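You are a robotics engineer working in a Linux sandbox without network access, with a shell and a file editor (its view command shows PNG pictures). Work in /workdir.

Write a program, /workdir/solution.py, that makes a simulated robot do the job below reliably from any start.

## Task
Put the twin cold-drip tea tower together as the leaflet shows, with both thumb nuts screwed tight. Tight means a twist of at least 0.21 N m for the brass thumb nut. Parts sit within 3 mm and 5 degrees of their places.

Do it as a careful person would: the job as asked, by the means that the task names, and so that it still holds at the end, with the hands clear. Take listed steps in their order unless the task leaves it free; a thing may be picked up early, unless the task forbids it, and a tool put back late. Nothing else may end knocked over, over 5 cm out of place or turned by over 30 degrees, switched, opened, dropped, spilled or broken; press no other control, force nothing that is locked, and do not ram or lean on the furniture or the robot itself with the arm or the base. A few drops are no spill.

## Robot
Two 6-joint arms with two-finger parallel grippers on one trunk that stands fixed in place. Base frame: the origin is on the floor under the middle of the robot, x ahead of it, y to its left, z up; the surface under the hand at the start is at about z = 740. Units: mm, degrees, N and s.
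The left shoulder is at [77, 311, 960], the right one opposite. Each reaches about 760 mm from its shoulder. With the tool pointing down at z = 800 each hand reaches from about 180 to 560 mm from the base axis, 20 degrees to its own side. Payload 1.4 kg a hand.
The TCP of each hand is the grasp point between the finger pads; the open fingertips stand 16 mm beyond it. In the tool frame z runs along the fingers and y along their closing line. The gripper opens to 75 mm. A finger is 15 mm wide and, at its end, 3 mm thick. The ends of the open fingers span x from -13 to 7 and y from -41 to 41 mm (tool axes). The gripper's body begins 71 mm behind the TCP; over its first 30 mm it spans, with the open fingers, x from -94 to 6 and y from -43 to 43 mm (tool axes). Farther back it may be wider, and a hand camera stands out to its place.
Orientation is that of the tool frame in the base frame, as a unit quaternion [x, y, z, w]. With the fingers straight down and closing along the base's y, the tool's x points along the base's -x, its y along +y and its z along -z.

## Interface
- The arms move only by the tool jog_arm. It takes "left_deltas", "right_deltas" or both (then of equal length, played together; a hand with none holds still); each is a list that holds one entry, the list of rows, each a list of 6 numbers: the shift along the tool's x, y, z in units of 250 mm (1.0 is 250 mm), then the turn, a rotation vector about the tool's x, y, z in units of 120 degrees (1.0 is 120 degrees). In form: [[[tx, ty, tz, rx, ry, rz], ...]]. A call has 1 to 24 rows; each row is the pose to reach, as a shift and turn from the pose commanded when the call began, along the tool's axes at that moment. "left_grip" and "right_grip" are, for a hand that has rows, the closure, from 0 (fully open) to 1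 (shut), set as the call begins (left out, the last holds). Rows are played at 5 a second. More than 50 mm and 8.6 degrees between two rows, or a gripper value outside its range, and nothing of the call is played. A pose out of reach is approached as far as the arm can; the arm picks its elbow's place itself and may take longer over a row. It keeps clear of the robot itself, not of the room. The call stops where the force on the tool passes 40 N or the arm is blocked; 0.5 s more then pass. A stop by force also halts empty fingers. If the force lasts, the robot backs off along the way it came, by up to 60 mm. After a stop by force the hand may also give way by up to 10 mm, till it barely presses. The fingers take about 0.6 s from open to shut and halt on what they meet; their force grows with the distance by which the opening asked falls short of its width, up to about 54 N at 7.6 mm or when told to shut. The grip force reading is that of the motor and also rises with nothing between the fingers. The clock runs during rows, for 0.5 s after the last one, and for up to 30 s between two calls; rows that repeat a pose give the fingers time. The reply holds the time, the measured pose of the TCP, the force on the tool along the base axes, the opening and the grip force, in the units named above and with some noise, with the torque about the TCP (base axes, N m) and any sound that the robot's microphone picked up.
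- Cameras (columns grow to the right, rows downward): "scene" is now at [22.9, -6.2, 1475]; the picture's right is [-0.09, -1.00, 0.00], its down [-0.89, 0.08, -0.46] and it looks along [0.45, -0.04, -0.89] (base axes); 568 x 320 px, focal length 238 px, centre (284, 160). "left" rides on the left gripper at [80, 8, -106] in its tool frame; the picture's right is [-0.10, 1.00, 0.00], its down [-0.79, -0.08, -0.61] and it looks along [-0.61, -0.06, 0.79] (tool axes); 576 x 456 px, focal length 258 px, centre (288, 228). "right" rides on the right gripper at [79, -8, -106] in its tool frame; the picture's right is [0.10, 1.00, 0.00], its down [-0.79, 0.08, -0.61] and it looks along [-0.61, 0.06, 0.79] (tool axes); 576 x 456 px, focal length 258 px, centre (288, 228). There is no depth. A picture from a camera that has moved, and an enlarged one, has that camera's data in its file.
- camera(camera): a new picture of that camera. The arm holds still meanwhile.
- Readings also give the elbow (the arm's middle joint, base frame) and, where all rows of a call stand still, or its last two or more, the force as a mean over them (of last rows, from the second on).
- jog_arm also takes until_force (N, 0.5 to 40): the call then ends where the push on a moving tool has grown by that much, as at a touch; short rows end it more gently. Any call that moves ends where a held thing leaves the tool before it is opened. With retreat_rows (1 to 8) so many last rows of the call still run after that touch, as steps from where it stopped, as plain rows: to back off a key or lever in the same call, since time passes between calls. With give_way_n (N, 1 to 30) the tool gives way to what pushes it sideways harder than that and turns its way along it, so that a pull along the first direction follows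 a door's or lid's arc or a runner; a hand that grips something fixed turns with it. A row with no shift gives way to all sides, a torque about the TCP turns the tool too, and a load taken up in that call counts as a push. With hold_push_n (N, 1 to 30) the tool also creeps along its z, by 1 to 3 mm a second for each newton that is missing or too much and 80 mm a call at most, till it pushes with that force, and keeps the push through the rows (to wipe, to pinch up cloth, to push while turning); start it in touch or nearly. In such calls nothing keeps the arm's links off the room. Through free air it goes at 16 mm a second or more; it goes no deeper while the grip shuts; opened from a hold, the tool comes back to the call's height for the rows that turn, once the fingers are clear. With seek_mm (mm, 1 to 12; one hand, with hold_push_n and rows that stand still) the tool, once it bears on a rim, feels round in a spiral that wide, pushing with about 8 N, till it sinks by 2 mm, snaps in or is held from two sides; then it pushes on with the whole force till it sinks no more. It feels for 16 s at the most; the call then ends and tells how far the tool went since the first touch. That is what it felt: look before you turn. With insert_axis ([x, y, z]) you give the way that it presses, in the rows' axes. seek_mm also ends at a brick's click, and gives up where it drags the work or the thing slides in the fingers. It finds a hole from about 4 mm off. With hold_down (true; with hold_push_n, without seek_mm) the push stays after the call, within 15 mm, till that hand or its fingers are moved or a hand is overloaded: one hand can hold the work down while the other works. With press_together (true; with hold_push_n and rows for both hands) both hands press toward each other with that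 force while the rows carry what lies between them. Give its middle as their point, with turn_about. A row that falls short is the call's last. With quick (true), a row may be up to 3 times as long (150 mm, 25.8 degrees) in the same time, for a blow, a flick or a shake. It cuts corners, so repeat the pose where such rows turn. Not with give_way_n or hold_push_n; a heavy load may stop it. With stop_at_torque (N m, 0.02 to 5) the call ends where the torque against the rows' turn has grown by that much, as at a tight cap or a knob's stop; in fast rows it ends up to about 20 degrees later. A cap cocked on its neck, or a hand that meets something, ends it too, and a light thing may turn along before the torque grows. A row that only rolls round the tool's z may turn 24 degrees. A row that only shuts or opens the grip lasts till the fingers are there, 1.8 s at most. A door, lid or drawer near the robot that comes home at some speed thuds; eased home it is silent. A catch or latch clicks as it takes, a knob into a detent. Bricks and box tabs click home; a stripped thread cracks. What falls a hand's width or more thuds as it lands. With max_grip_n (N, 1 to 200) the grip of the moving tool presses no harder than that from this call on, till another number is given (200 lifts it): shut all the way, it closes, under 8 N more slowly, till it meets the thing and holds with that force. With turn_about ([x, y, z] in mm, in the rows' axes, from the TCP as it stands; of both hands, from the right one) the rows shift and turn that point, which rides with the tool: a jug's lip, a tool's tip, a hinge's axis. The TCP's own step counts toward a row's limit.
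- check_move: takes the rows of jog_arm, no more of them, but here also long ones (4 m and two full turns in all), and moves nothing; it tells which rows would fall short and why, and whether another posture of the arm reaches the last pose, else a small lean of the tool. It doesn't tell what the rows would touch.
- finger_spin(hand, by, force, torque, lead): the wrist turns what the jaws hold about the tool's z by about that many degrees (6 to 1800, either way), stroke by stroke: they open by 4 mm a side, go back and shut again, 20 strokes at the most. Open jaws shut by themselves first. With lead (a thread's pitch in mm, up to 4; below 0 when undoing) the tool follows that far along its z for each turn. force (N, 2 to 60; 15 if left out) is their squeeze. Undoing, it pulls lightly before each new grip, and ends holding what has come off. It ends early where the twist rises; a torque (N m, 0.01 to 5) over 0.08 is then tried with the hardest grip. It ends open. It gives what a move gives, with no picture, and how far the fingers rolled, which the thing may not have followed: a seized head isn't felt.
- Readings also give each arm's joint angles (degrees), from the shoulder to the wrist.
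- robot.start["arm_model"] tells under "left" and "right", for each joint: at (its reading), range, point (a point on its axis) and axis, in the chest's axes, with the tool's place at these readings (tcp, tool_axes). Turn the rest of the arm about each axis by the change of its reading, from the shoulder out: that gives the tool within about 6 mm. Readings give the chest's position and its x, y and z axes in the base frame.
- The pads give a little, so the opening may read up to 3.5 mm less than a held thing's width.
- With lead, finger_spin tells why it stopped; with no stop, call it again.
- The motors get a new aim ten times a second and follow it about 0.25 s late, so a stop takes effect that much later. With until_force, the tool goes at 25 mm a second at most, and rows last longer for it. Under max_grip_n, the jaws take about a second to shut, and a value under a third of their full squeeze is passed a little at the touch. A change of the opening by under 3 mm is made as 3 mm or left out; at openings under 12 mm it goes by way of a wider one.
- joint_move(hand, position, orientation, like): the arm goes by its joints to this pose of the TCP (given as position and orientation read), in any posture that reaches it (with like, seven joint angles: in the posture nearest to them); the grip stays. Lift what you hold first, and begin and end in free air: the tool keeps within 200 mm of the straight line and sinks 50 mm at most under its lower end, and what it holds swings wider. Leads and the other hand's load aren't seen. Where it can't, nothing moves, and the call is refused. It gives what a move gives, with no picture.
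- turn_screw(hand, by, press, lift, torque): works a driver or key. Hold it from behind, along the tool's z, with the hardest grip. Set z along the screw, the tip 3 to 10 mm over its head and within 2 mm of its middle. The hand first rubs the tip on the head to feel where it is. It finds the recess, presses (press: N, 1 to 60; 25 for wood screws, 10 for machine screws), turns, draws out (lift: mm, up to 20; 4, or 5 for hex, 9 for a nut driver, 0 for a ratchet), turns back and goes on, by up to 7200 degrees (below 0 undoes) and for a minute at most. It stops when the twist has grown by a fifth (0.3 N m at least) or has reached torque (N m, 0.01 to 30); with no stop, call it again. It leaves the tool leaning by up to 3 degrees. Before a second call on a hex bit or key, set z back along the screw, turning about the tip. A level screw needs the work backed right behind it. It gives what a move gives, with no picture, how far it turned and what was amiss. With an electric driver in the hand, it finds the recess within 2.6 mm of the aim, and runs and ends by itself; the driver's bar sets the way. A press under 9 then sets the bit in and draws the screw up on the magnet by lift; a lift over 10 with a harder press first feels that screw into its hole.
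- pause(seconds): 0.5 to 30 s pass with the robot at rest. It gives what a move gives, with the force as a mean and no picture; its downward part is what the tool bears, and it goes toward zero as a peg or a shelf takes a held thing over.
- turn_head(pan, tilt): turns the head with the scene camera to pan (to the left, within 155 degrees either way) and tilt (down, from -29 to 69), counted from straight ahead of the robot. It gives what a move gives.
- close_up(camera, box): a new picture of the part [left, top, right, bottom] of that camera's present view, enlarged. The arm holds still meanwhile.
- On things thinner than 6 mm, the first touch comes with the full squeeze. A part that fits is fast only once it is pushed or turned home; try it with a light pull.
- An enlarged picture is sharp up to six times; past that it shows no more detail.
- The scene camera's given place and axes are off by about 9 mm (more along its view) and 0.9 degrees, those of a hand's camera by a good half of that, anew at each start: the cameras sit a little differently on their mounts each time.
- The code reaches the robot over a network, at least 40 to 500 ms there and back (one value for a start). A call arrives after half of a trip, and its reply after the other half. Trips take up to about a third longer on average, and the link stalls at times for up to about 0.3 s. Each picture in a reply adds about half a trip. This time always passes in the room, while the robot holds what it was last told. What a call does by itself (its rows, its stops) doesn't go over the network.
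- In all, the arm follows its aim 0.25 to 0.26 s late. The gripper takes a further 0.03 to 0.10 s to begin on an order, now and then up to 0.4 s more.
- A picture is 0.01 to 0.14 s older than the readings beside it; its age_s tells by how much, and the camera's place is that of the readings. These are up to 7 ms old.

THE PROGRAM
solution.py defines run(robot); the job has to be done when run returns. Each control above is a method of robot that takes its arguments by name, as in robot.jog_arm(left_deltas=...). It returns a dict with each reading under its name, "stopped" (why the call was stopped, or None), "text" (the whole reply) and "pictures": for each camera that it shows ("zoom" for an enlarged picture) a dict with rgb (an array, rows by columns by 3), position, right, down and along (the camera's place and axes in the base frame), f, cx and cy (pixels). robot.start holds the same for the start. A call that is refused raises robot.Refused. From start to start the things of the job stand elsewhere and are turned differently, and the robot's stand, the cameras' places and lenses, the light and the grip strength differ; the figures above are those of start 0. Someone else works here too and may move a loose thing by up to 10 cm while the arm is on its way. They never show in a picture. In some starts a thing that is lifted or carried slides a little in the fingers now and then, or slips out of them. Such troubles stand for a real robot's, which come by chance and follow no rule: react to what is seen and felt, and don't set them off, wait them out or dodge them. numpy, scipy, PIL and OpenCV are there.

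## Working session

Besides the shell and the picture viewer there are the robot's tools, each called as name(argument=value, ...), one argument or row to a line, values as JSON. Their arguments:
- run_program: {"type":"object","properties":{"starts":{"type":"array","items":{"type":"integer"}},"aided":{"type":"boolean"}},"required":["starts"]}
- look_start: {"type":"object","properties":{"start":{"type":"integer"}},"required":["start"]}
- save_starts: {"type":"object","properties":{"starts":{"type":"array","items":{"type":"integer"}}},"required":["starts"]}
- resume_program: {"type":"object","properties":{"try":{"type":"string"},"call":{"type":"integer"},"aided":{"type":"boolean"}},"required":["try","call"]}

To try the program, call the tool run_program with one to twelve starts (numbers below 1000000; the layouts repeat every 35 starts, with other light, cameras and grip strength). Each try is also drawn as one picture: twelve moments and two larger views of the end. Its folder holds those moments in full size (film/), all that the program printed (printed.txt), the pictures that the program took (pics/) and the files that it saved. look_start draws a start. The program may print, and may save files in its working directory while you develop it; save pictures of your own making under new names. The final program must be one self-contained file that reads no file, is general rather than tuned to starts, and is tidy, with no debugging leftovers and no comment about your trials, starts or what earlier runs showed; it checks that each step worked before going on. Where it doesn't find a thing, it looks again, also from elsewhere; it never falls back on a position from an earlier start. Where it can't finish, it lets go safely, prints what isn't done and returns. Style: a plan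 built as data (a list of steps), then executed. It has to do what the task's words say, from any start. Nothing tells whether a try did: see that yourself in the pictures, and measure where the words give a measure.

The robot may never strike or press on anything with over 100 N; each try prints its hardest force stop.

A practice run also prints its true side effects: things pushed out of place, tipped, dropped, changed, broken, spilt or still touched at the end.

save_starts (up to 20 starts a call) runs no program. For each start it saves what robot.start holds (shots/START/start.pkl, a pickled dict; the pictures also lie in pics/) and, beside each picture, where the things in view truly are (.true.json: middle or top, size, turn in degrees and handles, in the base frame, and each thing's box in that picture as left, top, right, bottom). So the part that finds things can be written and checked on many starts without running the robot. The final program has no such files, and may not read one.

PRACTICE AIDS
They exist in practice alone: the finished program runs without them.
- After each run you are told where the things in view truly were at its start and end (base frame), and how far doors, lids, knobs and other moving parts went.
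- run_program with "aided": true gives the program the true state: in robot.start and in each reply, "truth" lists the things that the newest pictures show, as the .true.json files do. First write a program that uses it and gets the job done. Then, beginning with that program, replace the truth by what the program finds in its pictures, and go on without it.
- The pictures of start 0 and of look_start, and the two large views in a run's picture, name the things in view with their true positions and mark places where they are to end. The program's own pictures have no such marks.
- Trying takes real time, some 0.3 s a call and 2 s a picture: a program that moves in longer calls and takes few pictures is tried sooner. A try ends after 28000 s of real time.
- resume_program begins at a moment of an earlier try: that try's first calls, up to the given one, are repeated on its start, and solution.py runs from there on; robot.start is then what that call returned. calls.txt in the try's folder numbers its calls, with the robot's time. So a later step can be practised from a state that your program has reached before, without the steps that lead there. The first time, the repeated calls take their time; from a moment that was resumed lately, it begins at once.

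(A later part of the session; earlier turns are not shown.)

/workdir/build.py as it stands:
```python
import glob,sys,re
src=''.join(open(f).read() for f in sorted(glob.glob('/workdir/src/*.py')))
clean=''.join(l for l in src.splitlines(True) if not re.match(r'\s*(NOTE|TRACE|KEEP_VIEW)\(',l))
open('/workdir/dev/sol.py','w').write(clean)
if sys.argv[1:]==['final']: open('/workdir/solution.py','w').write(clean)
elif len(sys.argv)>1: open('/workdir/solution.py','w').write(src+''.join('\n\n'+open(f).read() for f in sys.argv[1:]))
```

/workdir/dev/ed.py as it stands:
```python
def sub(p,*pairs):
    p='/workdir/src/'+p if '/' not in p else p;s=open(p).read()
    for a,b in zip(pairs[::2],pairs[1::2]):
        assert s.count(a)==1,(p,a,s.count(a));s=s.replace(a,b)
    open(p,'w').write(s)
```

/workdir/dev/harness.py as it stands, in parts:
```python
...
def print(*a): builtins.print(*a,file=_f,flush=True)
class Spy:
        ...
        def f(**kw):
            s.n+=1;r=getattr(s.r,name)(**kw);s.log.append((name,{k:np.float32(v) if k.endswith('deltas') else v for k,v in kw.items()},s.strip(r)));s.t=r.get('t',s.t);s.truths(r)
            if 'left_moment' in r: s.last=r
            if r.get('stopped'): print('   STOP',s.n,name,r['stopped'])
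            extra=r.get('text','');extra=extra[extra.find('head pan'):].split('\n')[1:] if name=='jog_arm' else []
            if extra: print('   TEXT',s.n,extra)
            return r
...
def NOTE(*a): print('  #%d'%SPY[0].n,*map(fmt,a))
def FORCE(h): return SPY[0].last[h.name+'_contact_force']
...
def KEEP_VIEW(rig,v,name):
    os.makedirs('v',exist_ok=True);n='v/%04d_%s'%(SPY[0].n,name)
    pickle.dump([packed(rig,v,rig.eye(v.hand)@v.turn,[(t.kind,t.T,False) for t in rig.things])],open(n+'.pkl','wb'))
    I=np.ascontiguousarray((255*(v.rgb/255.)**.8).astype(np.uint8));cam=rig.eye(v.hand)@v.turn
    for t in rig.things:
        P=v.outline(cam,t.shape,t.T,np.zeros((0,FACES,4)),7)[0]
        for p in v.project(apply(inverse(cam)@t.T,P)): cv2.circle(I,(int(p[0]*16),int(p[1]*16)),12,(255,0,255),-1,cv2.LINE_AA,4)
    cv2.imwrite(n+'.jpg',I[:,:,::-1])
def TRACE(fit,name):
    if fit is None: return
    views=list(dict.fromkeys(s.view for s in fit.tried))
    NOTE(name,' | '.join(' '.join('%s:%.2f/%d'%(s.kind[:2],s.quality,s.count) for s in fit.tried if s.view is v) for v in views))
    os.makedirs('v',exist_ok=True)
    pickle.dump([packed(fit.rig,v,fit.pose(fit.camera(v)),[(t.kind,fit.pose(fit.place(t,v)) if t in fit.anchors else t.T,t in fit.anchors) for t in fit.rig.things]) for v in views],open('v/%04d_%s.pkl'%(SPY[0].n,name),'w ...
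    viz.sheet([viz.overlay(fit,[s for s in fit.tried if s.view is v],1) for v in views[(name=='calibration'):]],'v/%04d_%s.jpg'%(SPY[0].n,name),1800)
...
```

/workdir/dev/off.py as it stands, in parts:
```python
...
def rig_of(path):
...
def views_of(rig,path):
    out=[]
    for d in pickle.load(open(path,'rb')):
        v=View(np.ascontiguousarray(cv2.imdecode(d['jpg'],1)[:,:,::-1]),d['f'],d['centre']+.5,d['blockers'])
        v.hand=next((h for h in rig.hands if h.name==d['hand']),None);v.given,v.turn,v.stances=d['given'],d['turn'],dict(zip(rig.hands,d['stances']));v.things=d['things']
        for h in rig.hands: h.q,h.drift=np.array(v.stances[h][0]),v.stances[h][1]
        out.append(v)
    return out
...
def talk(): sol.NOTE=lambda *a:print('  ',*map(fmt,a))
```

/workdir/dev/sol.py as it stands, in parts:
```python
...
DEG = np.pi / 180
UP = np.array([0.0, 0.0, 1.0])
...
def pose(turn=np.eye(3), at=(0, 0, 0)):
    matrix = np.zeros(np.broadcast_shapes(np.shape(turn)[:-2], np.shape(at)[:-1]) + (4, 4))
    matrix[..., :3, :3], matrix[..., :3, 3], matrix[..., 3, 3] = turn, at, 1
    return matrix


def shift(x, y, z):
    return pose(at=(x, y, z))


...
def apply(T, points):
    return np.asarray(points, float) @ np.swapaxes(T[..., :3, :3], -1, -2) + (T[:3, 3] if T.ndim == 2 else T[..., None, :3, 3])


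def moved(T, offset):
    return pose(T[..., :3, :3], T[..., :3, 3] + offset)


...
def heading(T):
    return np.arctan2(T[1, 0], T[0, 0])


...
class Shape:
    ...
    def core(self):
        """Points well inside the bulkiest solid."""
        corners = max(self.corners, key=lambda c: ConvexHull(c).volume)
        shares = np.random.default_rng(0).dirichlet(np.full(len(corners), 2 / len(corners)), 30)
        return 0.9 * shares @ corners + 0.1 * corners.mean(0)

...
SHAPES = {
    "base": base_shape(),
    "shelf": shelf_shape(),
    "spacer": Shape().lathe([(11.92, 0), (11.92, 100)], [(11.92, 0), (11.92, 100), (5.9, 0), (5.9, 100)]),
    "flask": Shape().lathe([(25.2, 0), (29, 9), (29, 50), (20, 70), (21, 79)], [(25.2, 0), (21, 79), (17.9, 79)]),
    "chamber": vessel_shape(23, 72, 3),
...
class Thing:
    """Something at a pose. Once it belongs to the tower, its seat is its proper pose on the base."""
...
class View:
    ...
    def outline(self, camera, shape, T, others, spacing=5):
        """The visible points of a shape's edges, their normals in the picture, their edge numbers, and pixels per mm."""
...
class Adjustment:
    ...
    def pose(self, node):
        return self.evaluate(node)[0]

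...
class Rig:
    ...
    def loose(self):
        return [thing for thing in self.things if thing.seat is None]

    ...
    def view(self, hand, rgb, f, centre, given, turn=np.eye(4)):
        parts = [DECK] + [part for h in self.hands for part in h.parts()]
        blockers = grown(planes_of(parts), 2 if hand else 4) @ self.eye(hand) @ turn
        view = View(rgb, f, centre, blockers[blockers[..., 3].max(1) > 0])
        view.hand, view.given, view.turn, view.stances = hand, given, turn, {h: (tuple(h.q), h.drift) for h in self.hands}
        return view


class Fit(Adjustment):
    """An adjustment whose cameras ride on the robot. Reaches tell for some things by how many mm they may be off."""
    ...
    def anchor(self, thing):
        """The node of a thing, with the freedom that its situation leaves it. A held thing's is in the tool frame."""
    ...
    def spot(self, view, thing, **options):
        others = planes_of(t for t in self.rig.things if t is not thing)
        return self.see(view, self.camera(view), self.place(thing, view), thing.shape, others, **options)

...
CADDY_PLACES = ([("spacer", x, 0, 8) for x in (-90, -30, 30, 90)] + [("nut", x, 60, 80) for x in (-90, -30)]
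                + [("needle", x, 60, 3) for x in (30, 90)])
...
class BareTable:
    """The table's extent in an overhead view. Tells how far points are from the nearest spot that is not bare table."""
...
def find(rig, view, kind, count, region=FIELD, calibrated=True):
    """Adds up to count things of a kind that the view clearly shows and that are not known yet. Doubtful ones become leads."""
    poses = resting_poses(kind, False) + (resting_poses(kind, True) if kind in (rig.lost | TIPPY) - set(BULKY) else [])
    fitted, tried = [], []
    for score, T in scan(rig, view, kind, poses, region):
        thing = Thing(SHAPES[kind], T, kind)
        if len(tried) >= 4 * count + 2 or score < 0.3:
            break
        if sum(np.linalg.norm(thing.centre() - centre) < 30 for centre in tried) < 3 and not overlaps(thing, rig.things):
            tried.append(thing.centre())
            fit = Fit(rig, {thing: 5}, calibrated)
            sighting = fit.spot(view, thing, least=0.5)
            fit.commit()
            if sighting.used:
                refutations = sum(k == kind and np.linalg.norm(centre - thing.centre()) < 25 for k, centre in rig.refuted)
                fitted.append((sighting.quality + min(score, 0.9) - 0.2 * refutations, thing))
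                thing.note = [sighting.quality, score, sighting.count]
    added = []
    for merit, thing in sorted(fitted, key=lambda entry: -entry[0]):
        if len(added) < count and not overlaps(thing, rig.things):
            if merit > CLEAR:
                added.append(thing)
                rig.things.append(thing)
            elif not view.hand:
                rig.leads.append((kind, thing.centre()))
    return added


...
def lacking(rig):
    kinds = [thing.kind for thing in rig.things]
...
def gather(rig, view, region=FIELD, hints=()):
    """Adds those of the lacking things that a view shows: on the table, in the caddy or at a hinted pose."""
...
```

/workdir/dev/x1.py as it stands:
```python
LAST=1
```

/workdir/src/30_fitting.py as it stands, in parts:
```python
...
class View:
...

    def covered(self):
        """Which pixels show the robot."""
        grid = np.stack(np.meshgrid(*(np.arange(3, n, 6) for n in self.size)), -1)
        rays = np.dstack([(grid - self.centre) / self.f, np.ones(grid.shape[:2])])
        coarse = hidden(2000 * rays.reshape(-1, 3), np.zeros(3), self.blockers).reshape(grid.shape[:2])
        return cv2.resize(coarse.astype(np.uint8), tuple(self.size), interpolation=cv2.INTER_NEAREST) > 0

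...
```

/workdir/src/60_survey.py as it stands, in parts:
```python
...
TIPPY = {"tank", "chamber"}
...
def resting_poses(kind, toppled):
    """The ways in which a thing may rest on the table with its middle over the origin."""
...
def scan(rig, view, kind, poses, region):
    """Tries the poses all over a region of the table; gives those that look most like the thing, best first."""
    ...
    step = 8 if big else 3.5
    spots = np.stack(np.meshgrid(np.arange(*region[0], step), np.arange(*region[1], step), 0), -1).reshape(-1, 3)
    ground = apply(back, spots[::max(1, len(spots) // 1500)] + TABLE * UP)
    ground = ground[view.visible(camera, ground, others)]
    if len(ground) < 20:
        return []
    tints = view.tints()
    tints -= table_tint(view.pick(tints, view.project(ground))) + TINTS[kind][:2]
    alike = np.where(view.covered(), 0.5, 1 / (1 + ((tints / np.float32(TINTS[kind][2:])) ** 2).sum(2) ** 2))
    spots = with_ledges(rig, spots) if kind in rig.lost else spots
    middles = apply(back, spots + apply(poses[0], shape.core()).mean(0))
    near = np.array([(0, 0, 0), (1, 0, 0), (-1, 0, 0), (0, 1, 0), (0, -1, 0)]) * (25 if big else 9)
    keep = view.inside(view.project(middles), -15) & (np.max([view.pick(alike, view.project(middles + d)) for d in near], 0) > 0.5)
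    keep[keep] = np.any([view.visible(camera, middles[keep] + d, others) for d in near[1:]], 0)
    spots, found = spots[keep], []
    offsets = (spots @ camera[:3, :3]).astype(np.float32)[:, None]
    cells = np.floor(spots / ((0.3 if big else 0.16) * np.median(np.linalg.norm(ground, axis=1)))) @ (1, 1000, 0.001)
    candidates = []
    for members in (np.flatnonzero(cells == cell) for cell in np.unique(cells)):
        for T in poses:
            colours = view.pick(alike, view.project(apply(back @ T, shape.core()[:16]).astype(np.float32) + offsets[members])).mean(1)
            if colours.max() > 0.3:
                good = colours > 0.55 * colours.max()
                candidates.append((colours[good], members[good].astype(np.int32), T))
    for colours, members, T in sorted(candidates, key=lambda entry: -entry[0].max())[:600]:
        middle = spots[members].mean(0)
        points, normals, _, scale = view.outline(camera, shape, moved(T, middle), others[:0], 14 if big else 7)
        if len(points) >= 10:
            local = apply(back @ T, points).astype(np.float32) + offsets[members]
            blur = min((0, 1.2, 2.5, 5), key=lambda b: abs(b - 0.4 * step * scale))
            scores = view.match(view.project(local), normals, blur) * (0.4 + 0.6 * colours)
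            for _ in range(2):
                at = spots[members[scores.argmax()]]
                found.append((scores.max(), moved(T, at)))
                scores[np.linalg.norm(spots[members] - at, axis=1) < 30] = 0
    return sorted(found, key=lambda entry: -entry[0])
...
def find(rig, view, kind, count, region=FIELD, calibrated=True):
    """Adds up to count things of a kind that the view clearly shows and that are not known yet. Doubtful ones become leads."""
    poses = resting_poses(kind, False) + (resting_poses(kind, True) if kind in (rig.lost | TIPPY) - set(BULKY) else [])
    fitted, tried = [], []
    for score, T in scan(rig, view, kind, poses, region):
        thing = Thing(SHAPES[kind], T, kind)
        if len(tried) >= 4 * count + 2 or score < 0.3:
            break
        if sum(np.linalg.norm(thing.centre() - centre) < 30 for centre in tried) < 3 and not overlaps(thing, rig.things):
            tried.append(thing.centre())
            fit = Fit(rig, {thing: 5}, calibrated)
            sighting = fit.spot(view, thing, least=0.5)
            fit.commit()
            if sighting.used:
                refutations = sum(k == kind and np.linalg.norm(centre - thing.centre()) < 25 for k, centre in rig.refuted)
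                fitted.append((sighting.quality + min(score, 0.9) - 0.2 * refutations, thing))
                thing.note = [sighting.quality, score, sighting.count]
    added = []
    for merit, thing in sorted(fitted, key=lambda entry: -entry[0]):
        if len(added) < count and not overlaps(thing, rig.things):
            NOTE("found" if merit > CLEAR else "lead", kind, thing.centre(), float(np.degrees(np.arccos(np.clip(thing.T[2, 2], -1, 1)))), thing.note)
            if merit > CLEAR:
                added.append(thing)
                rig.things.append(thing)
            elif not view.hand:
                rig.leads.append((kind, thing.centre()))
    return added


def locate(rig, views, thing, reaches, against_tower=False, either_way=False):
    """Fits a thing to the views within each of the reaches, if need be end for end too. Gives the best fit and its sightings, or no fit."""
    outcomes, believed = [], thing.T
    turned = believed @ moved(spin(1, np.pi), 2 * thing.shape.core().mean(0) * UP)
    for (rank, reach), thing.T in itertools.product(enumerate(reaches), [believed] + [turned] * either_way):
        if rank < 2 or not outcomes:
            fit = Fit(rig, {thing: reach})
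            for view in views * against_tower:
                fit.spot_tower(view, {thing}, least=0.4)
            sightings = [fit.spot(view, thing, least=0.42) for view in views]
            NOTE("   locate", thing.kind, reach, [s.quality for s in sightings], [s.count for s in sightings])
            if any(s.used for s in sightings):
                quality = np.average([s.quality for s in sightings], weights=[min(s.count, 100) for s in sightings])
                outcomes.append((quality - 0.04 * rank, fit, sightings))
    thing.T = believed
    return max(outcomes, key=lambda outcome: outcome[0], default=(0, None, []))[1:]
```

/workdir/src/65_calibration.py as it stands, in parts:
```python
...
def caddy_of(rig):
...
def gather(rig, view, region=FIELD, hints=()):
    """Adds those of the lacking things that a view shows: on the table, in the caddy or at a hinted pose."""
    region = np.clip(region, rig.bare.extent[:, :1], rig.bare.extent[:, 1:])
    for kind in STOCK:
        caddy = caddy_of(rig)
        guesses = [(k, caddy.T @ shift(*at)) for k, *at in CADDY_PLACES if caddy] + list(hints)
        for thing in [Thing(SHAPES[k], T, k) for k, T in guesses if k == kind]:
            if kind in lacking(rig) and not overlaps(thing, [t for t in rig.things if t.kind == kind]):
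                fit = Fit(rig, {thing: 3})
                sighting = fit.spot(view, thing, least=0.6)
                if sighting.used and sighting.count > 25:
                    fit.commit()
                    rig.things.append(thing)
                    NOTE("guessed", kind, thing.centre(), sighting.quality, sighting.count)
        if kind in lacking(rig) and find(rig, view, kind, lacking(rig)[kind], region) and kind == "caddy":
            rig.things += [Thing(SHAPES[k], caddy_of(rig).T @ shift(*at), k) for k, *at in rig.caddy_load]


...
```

```bash
cd /workdir; export OPENBLAS_NUM_THREADS=1; python3 - <<'E'
import sys;sys.path[:0]=['dev']
from ed import sub
sub('60_survey.py','''                thing.note = [sighting.quality, score, sighting.count]
''','''                TRACE(thing, [sighting.quality, score, sighting.count])
''','thing.note)','thing.__dict__.get("note"))')
sub('dev/harness.py',"    if fit is None: return\n","    if fit is None: return\n    if isinstance(fit,Thing): fit.note=name;return\n")
sub('/workdir/build.py',"open('/workdir/dev/sol.py','w').write(clean)","open('/workdir/dev/clean.py','w').write(clean)\nopen('/workdir/dev/sol.py','w').write(src+'\\ndef NOTE(*a): pass\\ndef KEEP_VIEW(*a): pass\\ndef FORCE(h): pass\\nMOMENT=FORCE\\ndef TRACE(t,n):\\n    if isinstance(t,Thing): t.note=n\\n')")
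E
python3 build.py
cat > dev/t_map.py <<'E'
from off import *
import resource
talk()
for run in sys.argv[1:]:
    ck=sorted(glob.glob(run+'/ck_*'))[0];rig=rig_of(ck);rig.things=[rig.base];rig.caddy_load=CADDY_PLACES;rig.lost=set()
    v=views_of(rig,sorted(glob.glob(run+'/v/*_map.pkl'))[0])[0];t0=time.time()
    rig.bare=BareTable(rig,v);print(run,rig.bare.extent.ravel());gather(rig,v);print(lacking(rig),'%.0fs'%(time.time()-t0),resource.getrusage(0).ru_maxrss//1024,'MB')
E
python3 dev/t_map.py runs/027_start37 runs/027_start59 runs/027_start70
```

```text
runs/027_start37 [ 110.   796.2 -679.   608.6]
   found leaflet [637.73 1.66 872.5] 0.00 [0.93 1.33 99]
   found caddy [439.57 307.86 780] 0.00 [0.58 0.92 267]
   found rack [404.53 -340.15 754] 0.00 [0.78 1.13 156]
   found shelf [275.74 310.37 757.95] 0.94 [0.85 1 179]
   found tank [491.92 -232.8 784.86] 1.08 [0.61 0.91 97]
   found tank [407.32 -226.13 786.89] 0.42 [0.6 0.83 88]
   found chamber [412.92 -591 773.88] 0.22 [0.61 0.93 70]
   found chamber [530.03 -346.03 774.23] 0.37 [0.59 0.95 74]
   found lid [200.79 -465.89 749.51] 0.09 [0.93 0.9 20]
   found filter [299.94 -469.3 773.32] 0.89 [0.76 0.84 53]
   found flask [297.19 -340.88 779.52] 0.67 [0.85 0.84 60]
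   found flask [271.72 -237.7 779.56] 1.63 [0.75 0.87 60]
{'shelf': 1, 'lid': 1, 'filter': 1} 13s 176 MB
runs/027_start59 [ 110.   851.4 -685.   600.2]
   found leaflet [705.05 -49.15 872.5] 0.00 [0.91 0.93 86]
   found caddy [481.17 294.1 780] 0.00 [0.6 0.93 256]
   found rack [462.85 -353.78 754] 0.00 [0.72 1.13 153]
   found shelf [327.14 289.53 756.5] 0.49 [0.91 0.92 179]
   found shelf [239.26 269.27 757.34] 0.22 [0.83 0.94 150]
   found tank [567.78 -346.22 786.49] 0.61 [0.6 0.84 92]
   found tank [569.42 -246.44 767.75] 80.74 [0.66 0.74 88]
   found chamber [535.38 -561.92 774.16] 0.19 [0.59 0.91 66]
   found chamber [216.45 -185.34 775.19] 0.75 [0.72 0.74 78]
   found lid [379.41 -318.78 749.48] 0.14 [0.9 1 49]
   found lid [290.2 -535.22 749.46] 0.07 [0.82 0.92 46]
   found filter [314.34 -437.05 773.27] 0.57 [0.75 0.84 53]
   found filter [259.55 -300.63 773.28] 1.19 [0.75 0.76 57]
   found flask [246.7 53.59 779.51] 0.05 [0.73 0.81 54]
   found flask [210.3 -413.2 779.53] 0.44 [0.8 0.7 49]
{} 14s 183 MB
runs/027_start70 [ 110.   847.8 -686.2  602.6]
   found leaflet [708.97 34.99 872.5] 0.00 [0.91 0.91 87]
   found caddy [487.57 272.98 780] 0.00 [0.63 0.87 267]
   found rack [462.44 -299.72 754] 0.00 [0.82 1.05 156]
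   found shelf [228.88 264.77 760.09] 0.84 [0.89 0.96 140]
   found shelf [318.57 272.37 760.14] 0.61 [0.88 0.86 182]
   found tank [644.08 -368.37 786.37] 0.43 [0.56 0.92 89]
   found tank [317.14 -358.83 768.62] 92.73 [0.6 0.67 100]
   found chamber [660.26 -459.72 775.78] 0.10 [0.68 0.86 66]
   found chamber [487.72 -513.57 775.59] 0.12 [0.63 0.92 70]
   found lid [266.05 -445.31 749.48] 0.02 [0.93 0.92 48]
   found lid [244.52 -355.27 749.53] 0.04 [0.91 0.88 51]
   found filter [260.91 -206.63 773.29] 0.26 [0.83 0.82 57]
   found filter [357.37 -234.25 773.29] 1.23 [0.78 0.79 57]
   found flask [369.83 -526.07 779.54] 0.15 [0.76 0.74 56]
   found flask [245.81 -71.99 779.55] 0.26 [0.73 0.63 54]
{} 15s 199 MB
```

```bash
cd /workdir; export OPENBLAS_NUM_THREADS=1; python3 - <<'E'
import sys;sys.path[:0]=['dev']
from ed import sub
sub('60_survey.py','''        middle = spots[members].mean(0)
        points, normals, _, scale = view.outline(camera, shape, moved(T, middle), others[:0], 14 if big else 7)
''','''        points, normals, _, scale = view.outline(camera, shape, moved(T, spots[members[colours.argmax()]]), others[:0], 14 if big else 6)
''')
E
python3 build.py;python3 dev/t_map.py runs/027_start37 | grep -v 'tank\|chamber'; cat > /tmp/p.py <<'E'
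import sys;sys.path[:0]=['/workdir/dev']
from off import *
import cProfile,pstats
run='runs/027_start37'
ck=sorted(glob.glob(run+'/ck_*'))[0];rig=rig_of(ck);T=[t for t in rig.things if t.kind not in('shelf','lid','filter')]
v=views_of(rig,sorted(glob.glob(run+'/v/*_map.pkl'))[0])[0];rig.bare=BareTable(rig,v);rig.things=T
for k in('shelf','lid','filter'):
    for s,P in scan(rig,v,k,resting_poses(k,False),rig.bare.extent)[:7]:
        th=Thing(SHAPES[k],P,k);f=Fit(rig,{th:5});g=f.spot(v,th,least=.1);print(k,round(s,2),P[:3,3],round(heading(P)/DEG),round(g.quality,2),g.count,f.pose(f.anchor(th))[:3,3])
rig.things=[rig.base]
cProfile.run('gather(rig,v)','/tmp/prof');pstats.Stats('/tmp/prof').sort_stats('cumtime').print_stats(14)
E
python3 /tmp/p.py | cut -c1-150
```

```text
runs/027_start37 [ 110.   796.2 -679.   608.6]
   found leaflet [637.73 1.66 872.5] 0.00 [0.93 1.34 99]
   found caddy [439.57 307.86 780] 0.00 [0.58 0.93 267]
   found rack [404.53 -340.15 754] 0.00 [0.78 1.13 156]
   found shelf [275.74 310.37 757.95] 0.94 [0.85 1 179]
   found lid [200.79 -465.89 749.51] 0.09 [0.93 0.93 20]
   found filter [299.94 -469.3 773.32] 0.89 [0.76 0.82 53]
   found filter [196.71 -213.29 773.28] 0.29 [0.92 0.31 17]
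   found flask [297.19 -340.88 779.52] 0.67 [0.85 0.84 60]
   found flask [271.72 -237.7 779.56] 1.63 [0.75 0.88 60]
{'shelf': 1, 'lid': 1} 14s 176 MB
shelf 1.0 [278. 313. 749.] 90 0.85 179 [275.7 310.5 751.9]
shelf 0.94 [278. 313. 749.] 87 0.85 179 [275.4 310.2 752.8]
shelf 0.75 [278. 313. 749.] 84 0.85 179 [275.3 310.1 753. ]
shelf 0.73 [278. 313. 749.] 93 0.85 179 [275.5 310.3 752.4]
shelf 0.68 [278. 353. 749.] 87 0.55 174 [279.  343.1 744.8]
shelf 0.66 [278. 289. 749.] 90 0.85 179 [274.8 308.7 754.5]
shelf 0.66 [278. 353. 749.] 84 0.75 179 [279.8 317.8 740.9]
lid 0.93 [ 201.  -465.5  740. ] 0 0.93 20 [ 200.8 -465.9  740. ]
lid 0.58 [274.5 199.5 740. ] 0 0.32 51 [276.1 200.2 740. ]
lid 0.33 [ 204.5 -476.   740. ] 0 0.93 20 [ 201.  -466.5  739.9]
lid 0.32 [435.5 199.5 740. ] 0 0.43 34 [434.5 200.3 740. ]
lid 0.3 [281.5 378.  740. ] 0 0.37 49 [282.1 375.5 740. ]
lid 0.29 [278.  416.5 740. ] 0 0.4 47 [279.4 424.6 740.1]
lid 0.26 [428.5 259.  740. ] 0 0.47 19 [429.  259.6 740. ]
filter 0.82 [ 299.  -469.   738.6] 0 0.76 53 [ 299.4 -469.4  738.6]
filter 0.59 [ 299.  -472.5  738.6] 0 0.77 53 [ 299.3 -469.7  738.6]
filter 0.31 [ 201.  -213.5  738.6] 0 0.92 17 [ 196.9 -213.2  738.6]
filter 0.31 [ 257.  -115.5  738.6] 0 0.43 38 [ 257.3 -111.9  738.6]
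filter 0.29 [ 558.  -196.   738.6] 0 0.42 38 [ 558.6 -196.9  738.6]
filter 0.23 [600.  213.5 738.6] 0 0.26 13 [601.4 213.3 738.6]
filter 0.22 [708.5 238.  738.6] 0 0.32 14 [708.4 237.5 738.6]
Thu Dec 24 19:50:19 2026    /tmp/prof

         4104593 function calls (4100331 primitive calls) in 18.049 seconds

   Ordered by: cumulative time
   List reduced from 295 to 14 due to restriction <14>

   ncalls  tottime  percall  cumtime  percall filename:lineno(function)
        1    0.001    0.001   18.049   18.049 {built-in method builtins.exec}
        1    0.000    0.000   18.049   18.049 <string>:1(<module>)
        1    0.002    0.002   18.049   18.049 /workdir/dev/sol.py:1375(gather)
        9    0.014    0.002   18.044    2.005 /workdir/dev/sol.py:1234(find)
        9    1.043    0.116   13.386    1.487 /workdir/dev/sol.py:1187(scan)
     3120    0.291    0.000    7.856    0.003 /workdir/dev/sol.py:368(outline)
3563/3174    3.747    0.001    5.241    0.002 /workdir/dev/sol.py:229(hidden)
       59    0.002    0.000    4.420    0.075 /workdir/dev/sol.py:1066(spot)
     3120    1.391    0.000    4.411    0.001 /workdir/dev/sol.py:207(contour)
       59    0.011    0.000    4.372    0.074 /workdir/dev/sol.py:559(see)
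     3165    0.123    0.000    4.355    0.001 /workdir/dev/sol.py:362(visible)
      557    0.028    0.000    2.846    0.005 /workdir/dev/sol.py:491(measure)
      623    0.007    0.000    2.266    0.004 /workdir/dev/sol.py:486(sample)
        9    0.007    0.001    1.266    0.141 /workdir/dev/sol.py:379(covered)
```

```bash
cd /workdir; export OPENBLAS_NUM_THREADS=1; python3 - <<'E'
import sys;sys.path[:0]=['dev']
from ed import sub
sub('65_calibration.py','''        if kind in lacking(rig) and find(rig, view, kind, lacking(rig)[kind], region) and kind == "caddy":
            rig.things += [Thing(SHAPES[k], caddy_of(rig).T @ shift(*at), k) for k, *at in rig.caddy_load]
''','''        while kind in lacking(rig) and find(rig, view, kind, lacking(rig)[kind], region):
            if kind == "caddy":
                rig.things += [Thing(SHAPES[k], caddy_of(rig).T @ shift(*at), k) for k, *at in rig.caddy_load]
''')
sub('30_fitting.py','''    def covered(self):
''','''    @functools.cached_property
    def covered(self):
''')
sub('60_survey.py','view.covered()','view.covered')
E
python3 build.py;python3 dev/t_map.py runs/027_start37 | grep -v 'tank\|chamber'; cat > /tmp/p.py <<'E'
import sys;sys.path[:0]=['/workdir/dev']
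from off import *
talk()
run='runs/027_start70'
rig=rig_of(run+'/ck_0992.pkl');V=views_of(rig,run+'/v/0995_confirm.pkl')
p=[t for t in rig.loose() if t.kind=='tank'][0];print(p.T)
f,s=locate(rig,V,p,(3,12),either_way=True);print(f.pose(f.anchor(p)))
E
python3 /tmp/p.py; python3 dev/show.py 1 runs/027_start70/v/0995_confirm.jpg
```

```text
runs/027_start37 [ 110.   796.2 -679.   608.6]
   found leaflet [637.73 1.66 872.5] 0.00 [0.93 1.34 99]
   found caddy [439.57 307.86 780] 0.00 [0.58 0.93 267]
   found rack [404.53 -340.15 754] 0.00 [0.78 1.13 156]
   found shelf [275.74 310.37 757.95] 0.94 [0.85 1 179]
   found lid [200.79 -465.89 749.51] 0.09 [0.93 0.93 20]
   found filter [299.94 -469.3 773.32] 0.89 [0.76 0.82 53]
   found filter [196.71 -213.29 773.28] 0.29 [0.92 0.31 17]
   found flask [297.19 -340.88 779.52] 0.67 [0.85 0.84 60]
   found flask [271.72 -237.7 779.56] 1.63 [0.75 0.88 60]
{'shelf': 1, 'lid': 1} 15s 179 MB
[[  -0.    -0.1    1.   271.2]
 [   0.     1.     0.1 -361.9]
 [  -1.     0.    -0.   771. ]
 [   0.     0.     0.     1. ]]
      locate tank 3 [0.4 0.56] [269 202]
      locate tank 3 [0.61 0.61] [260 214]
      locate tank 12 [0.44 0.53] [267 203]
      locate tank 12 [0.41 0.64] [281 213]
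[[  -0.    -0.1   -1.   384. ]
 [  -0.1    1.    -0.1 -353. ]
 [   1.     0.1   -0.   769.1]
 [   0.     0.     0.     1. ]]
```

View /tmp/a.png

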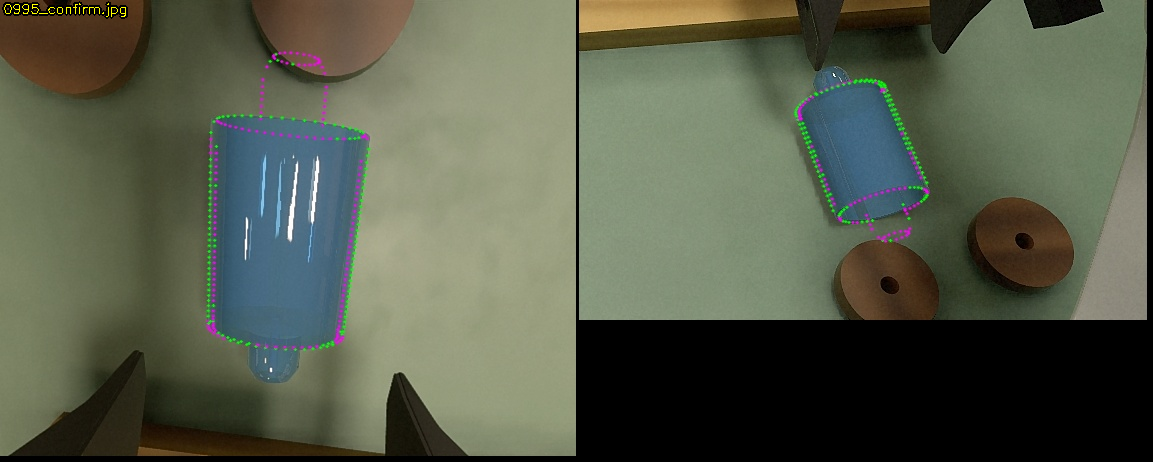

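```bash
cd /workdir; export OPENBLAS_NUM_THREADS=1; python3 - <<'E'
import sys;sys.path[:0]=['dev']
from ed import sub
sub('60_survey.py','''    candidates = []
''','''    candidates, swatches = [], np.vstack([shape.core()[:16], np.outer([5, 8, 10, 12, 14] * (kind in TIPPY), UP)])
''','apply(back @ T, shape.core()[:16])','apply(back @ T, swatches)','''    for (rank, reach), thing.T in''','''    for (rank, reach), thing.T in''','(quality - 0.04 * rank, fit','(quality - 0.04 * (rank + (thing.T is turned)), fit')
E
python3 build.py;python3 dev/t_map.py runs/027_start70 runs/027_start59| grep 'tank\|chamber'; python3 build.py dev/harness.py dev/x1.py
```

```text
   found tank [644.08 -368.37 786.37] 0.43 [0.56 0.93 89]
   found chamber [487.72 -513.57 775.59] 0.12 [0.63 0.92 70]
   found chamber [660.26 -459.72 775.78] 0.10 [0.68 0.8 66]
{'tank': 1} 16s 179 MB
   found tank [567.78 -346.22 786.49] 0.61 [0.6 0.89 92]
   found tank [569.42 -246.44 767.75] 80.74 [0.66 0.67 88]
   found chamber [535.38 -561.92 774.16] 0.19 [0.59 0.92 66]
   found chamber [216.45 -185.34 775.19] 0.75 [0.72 0.75 78]
```

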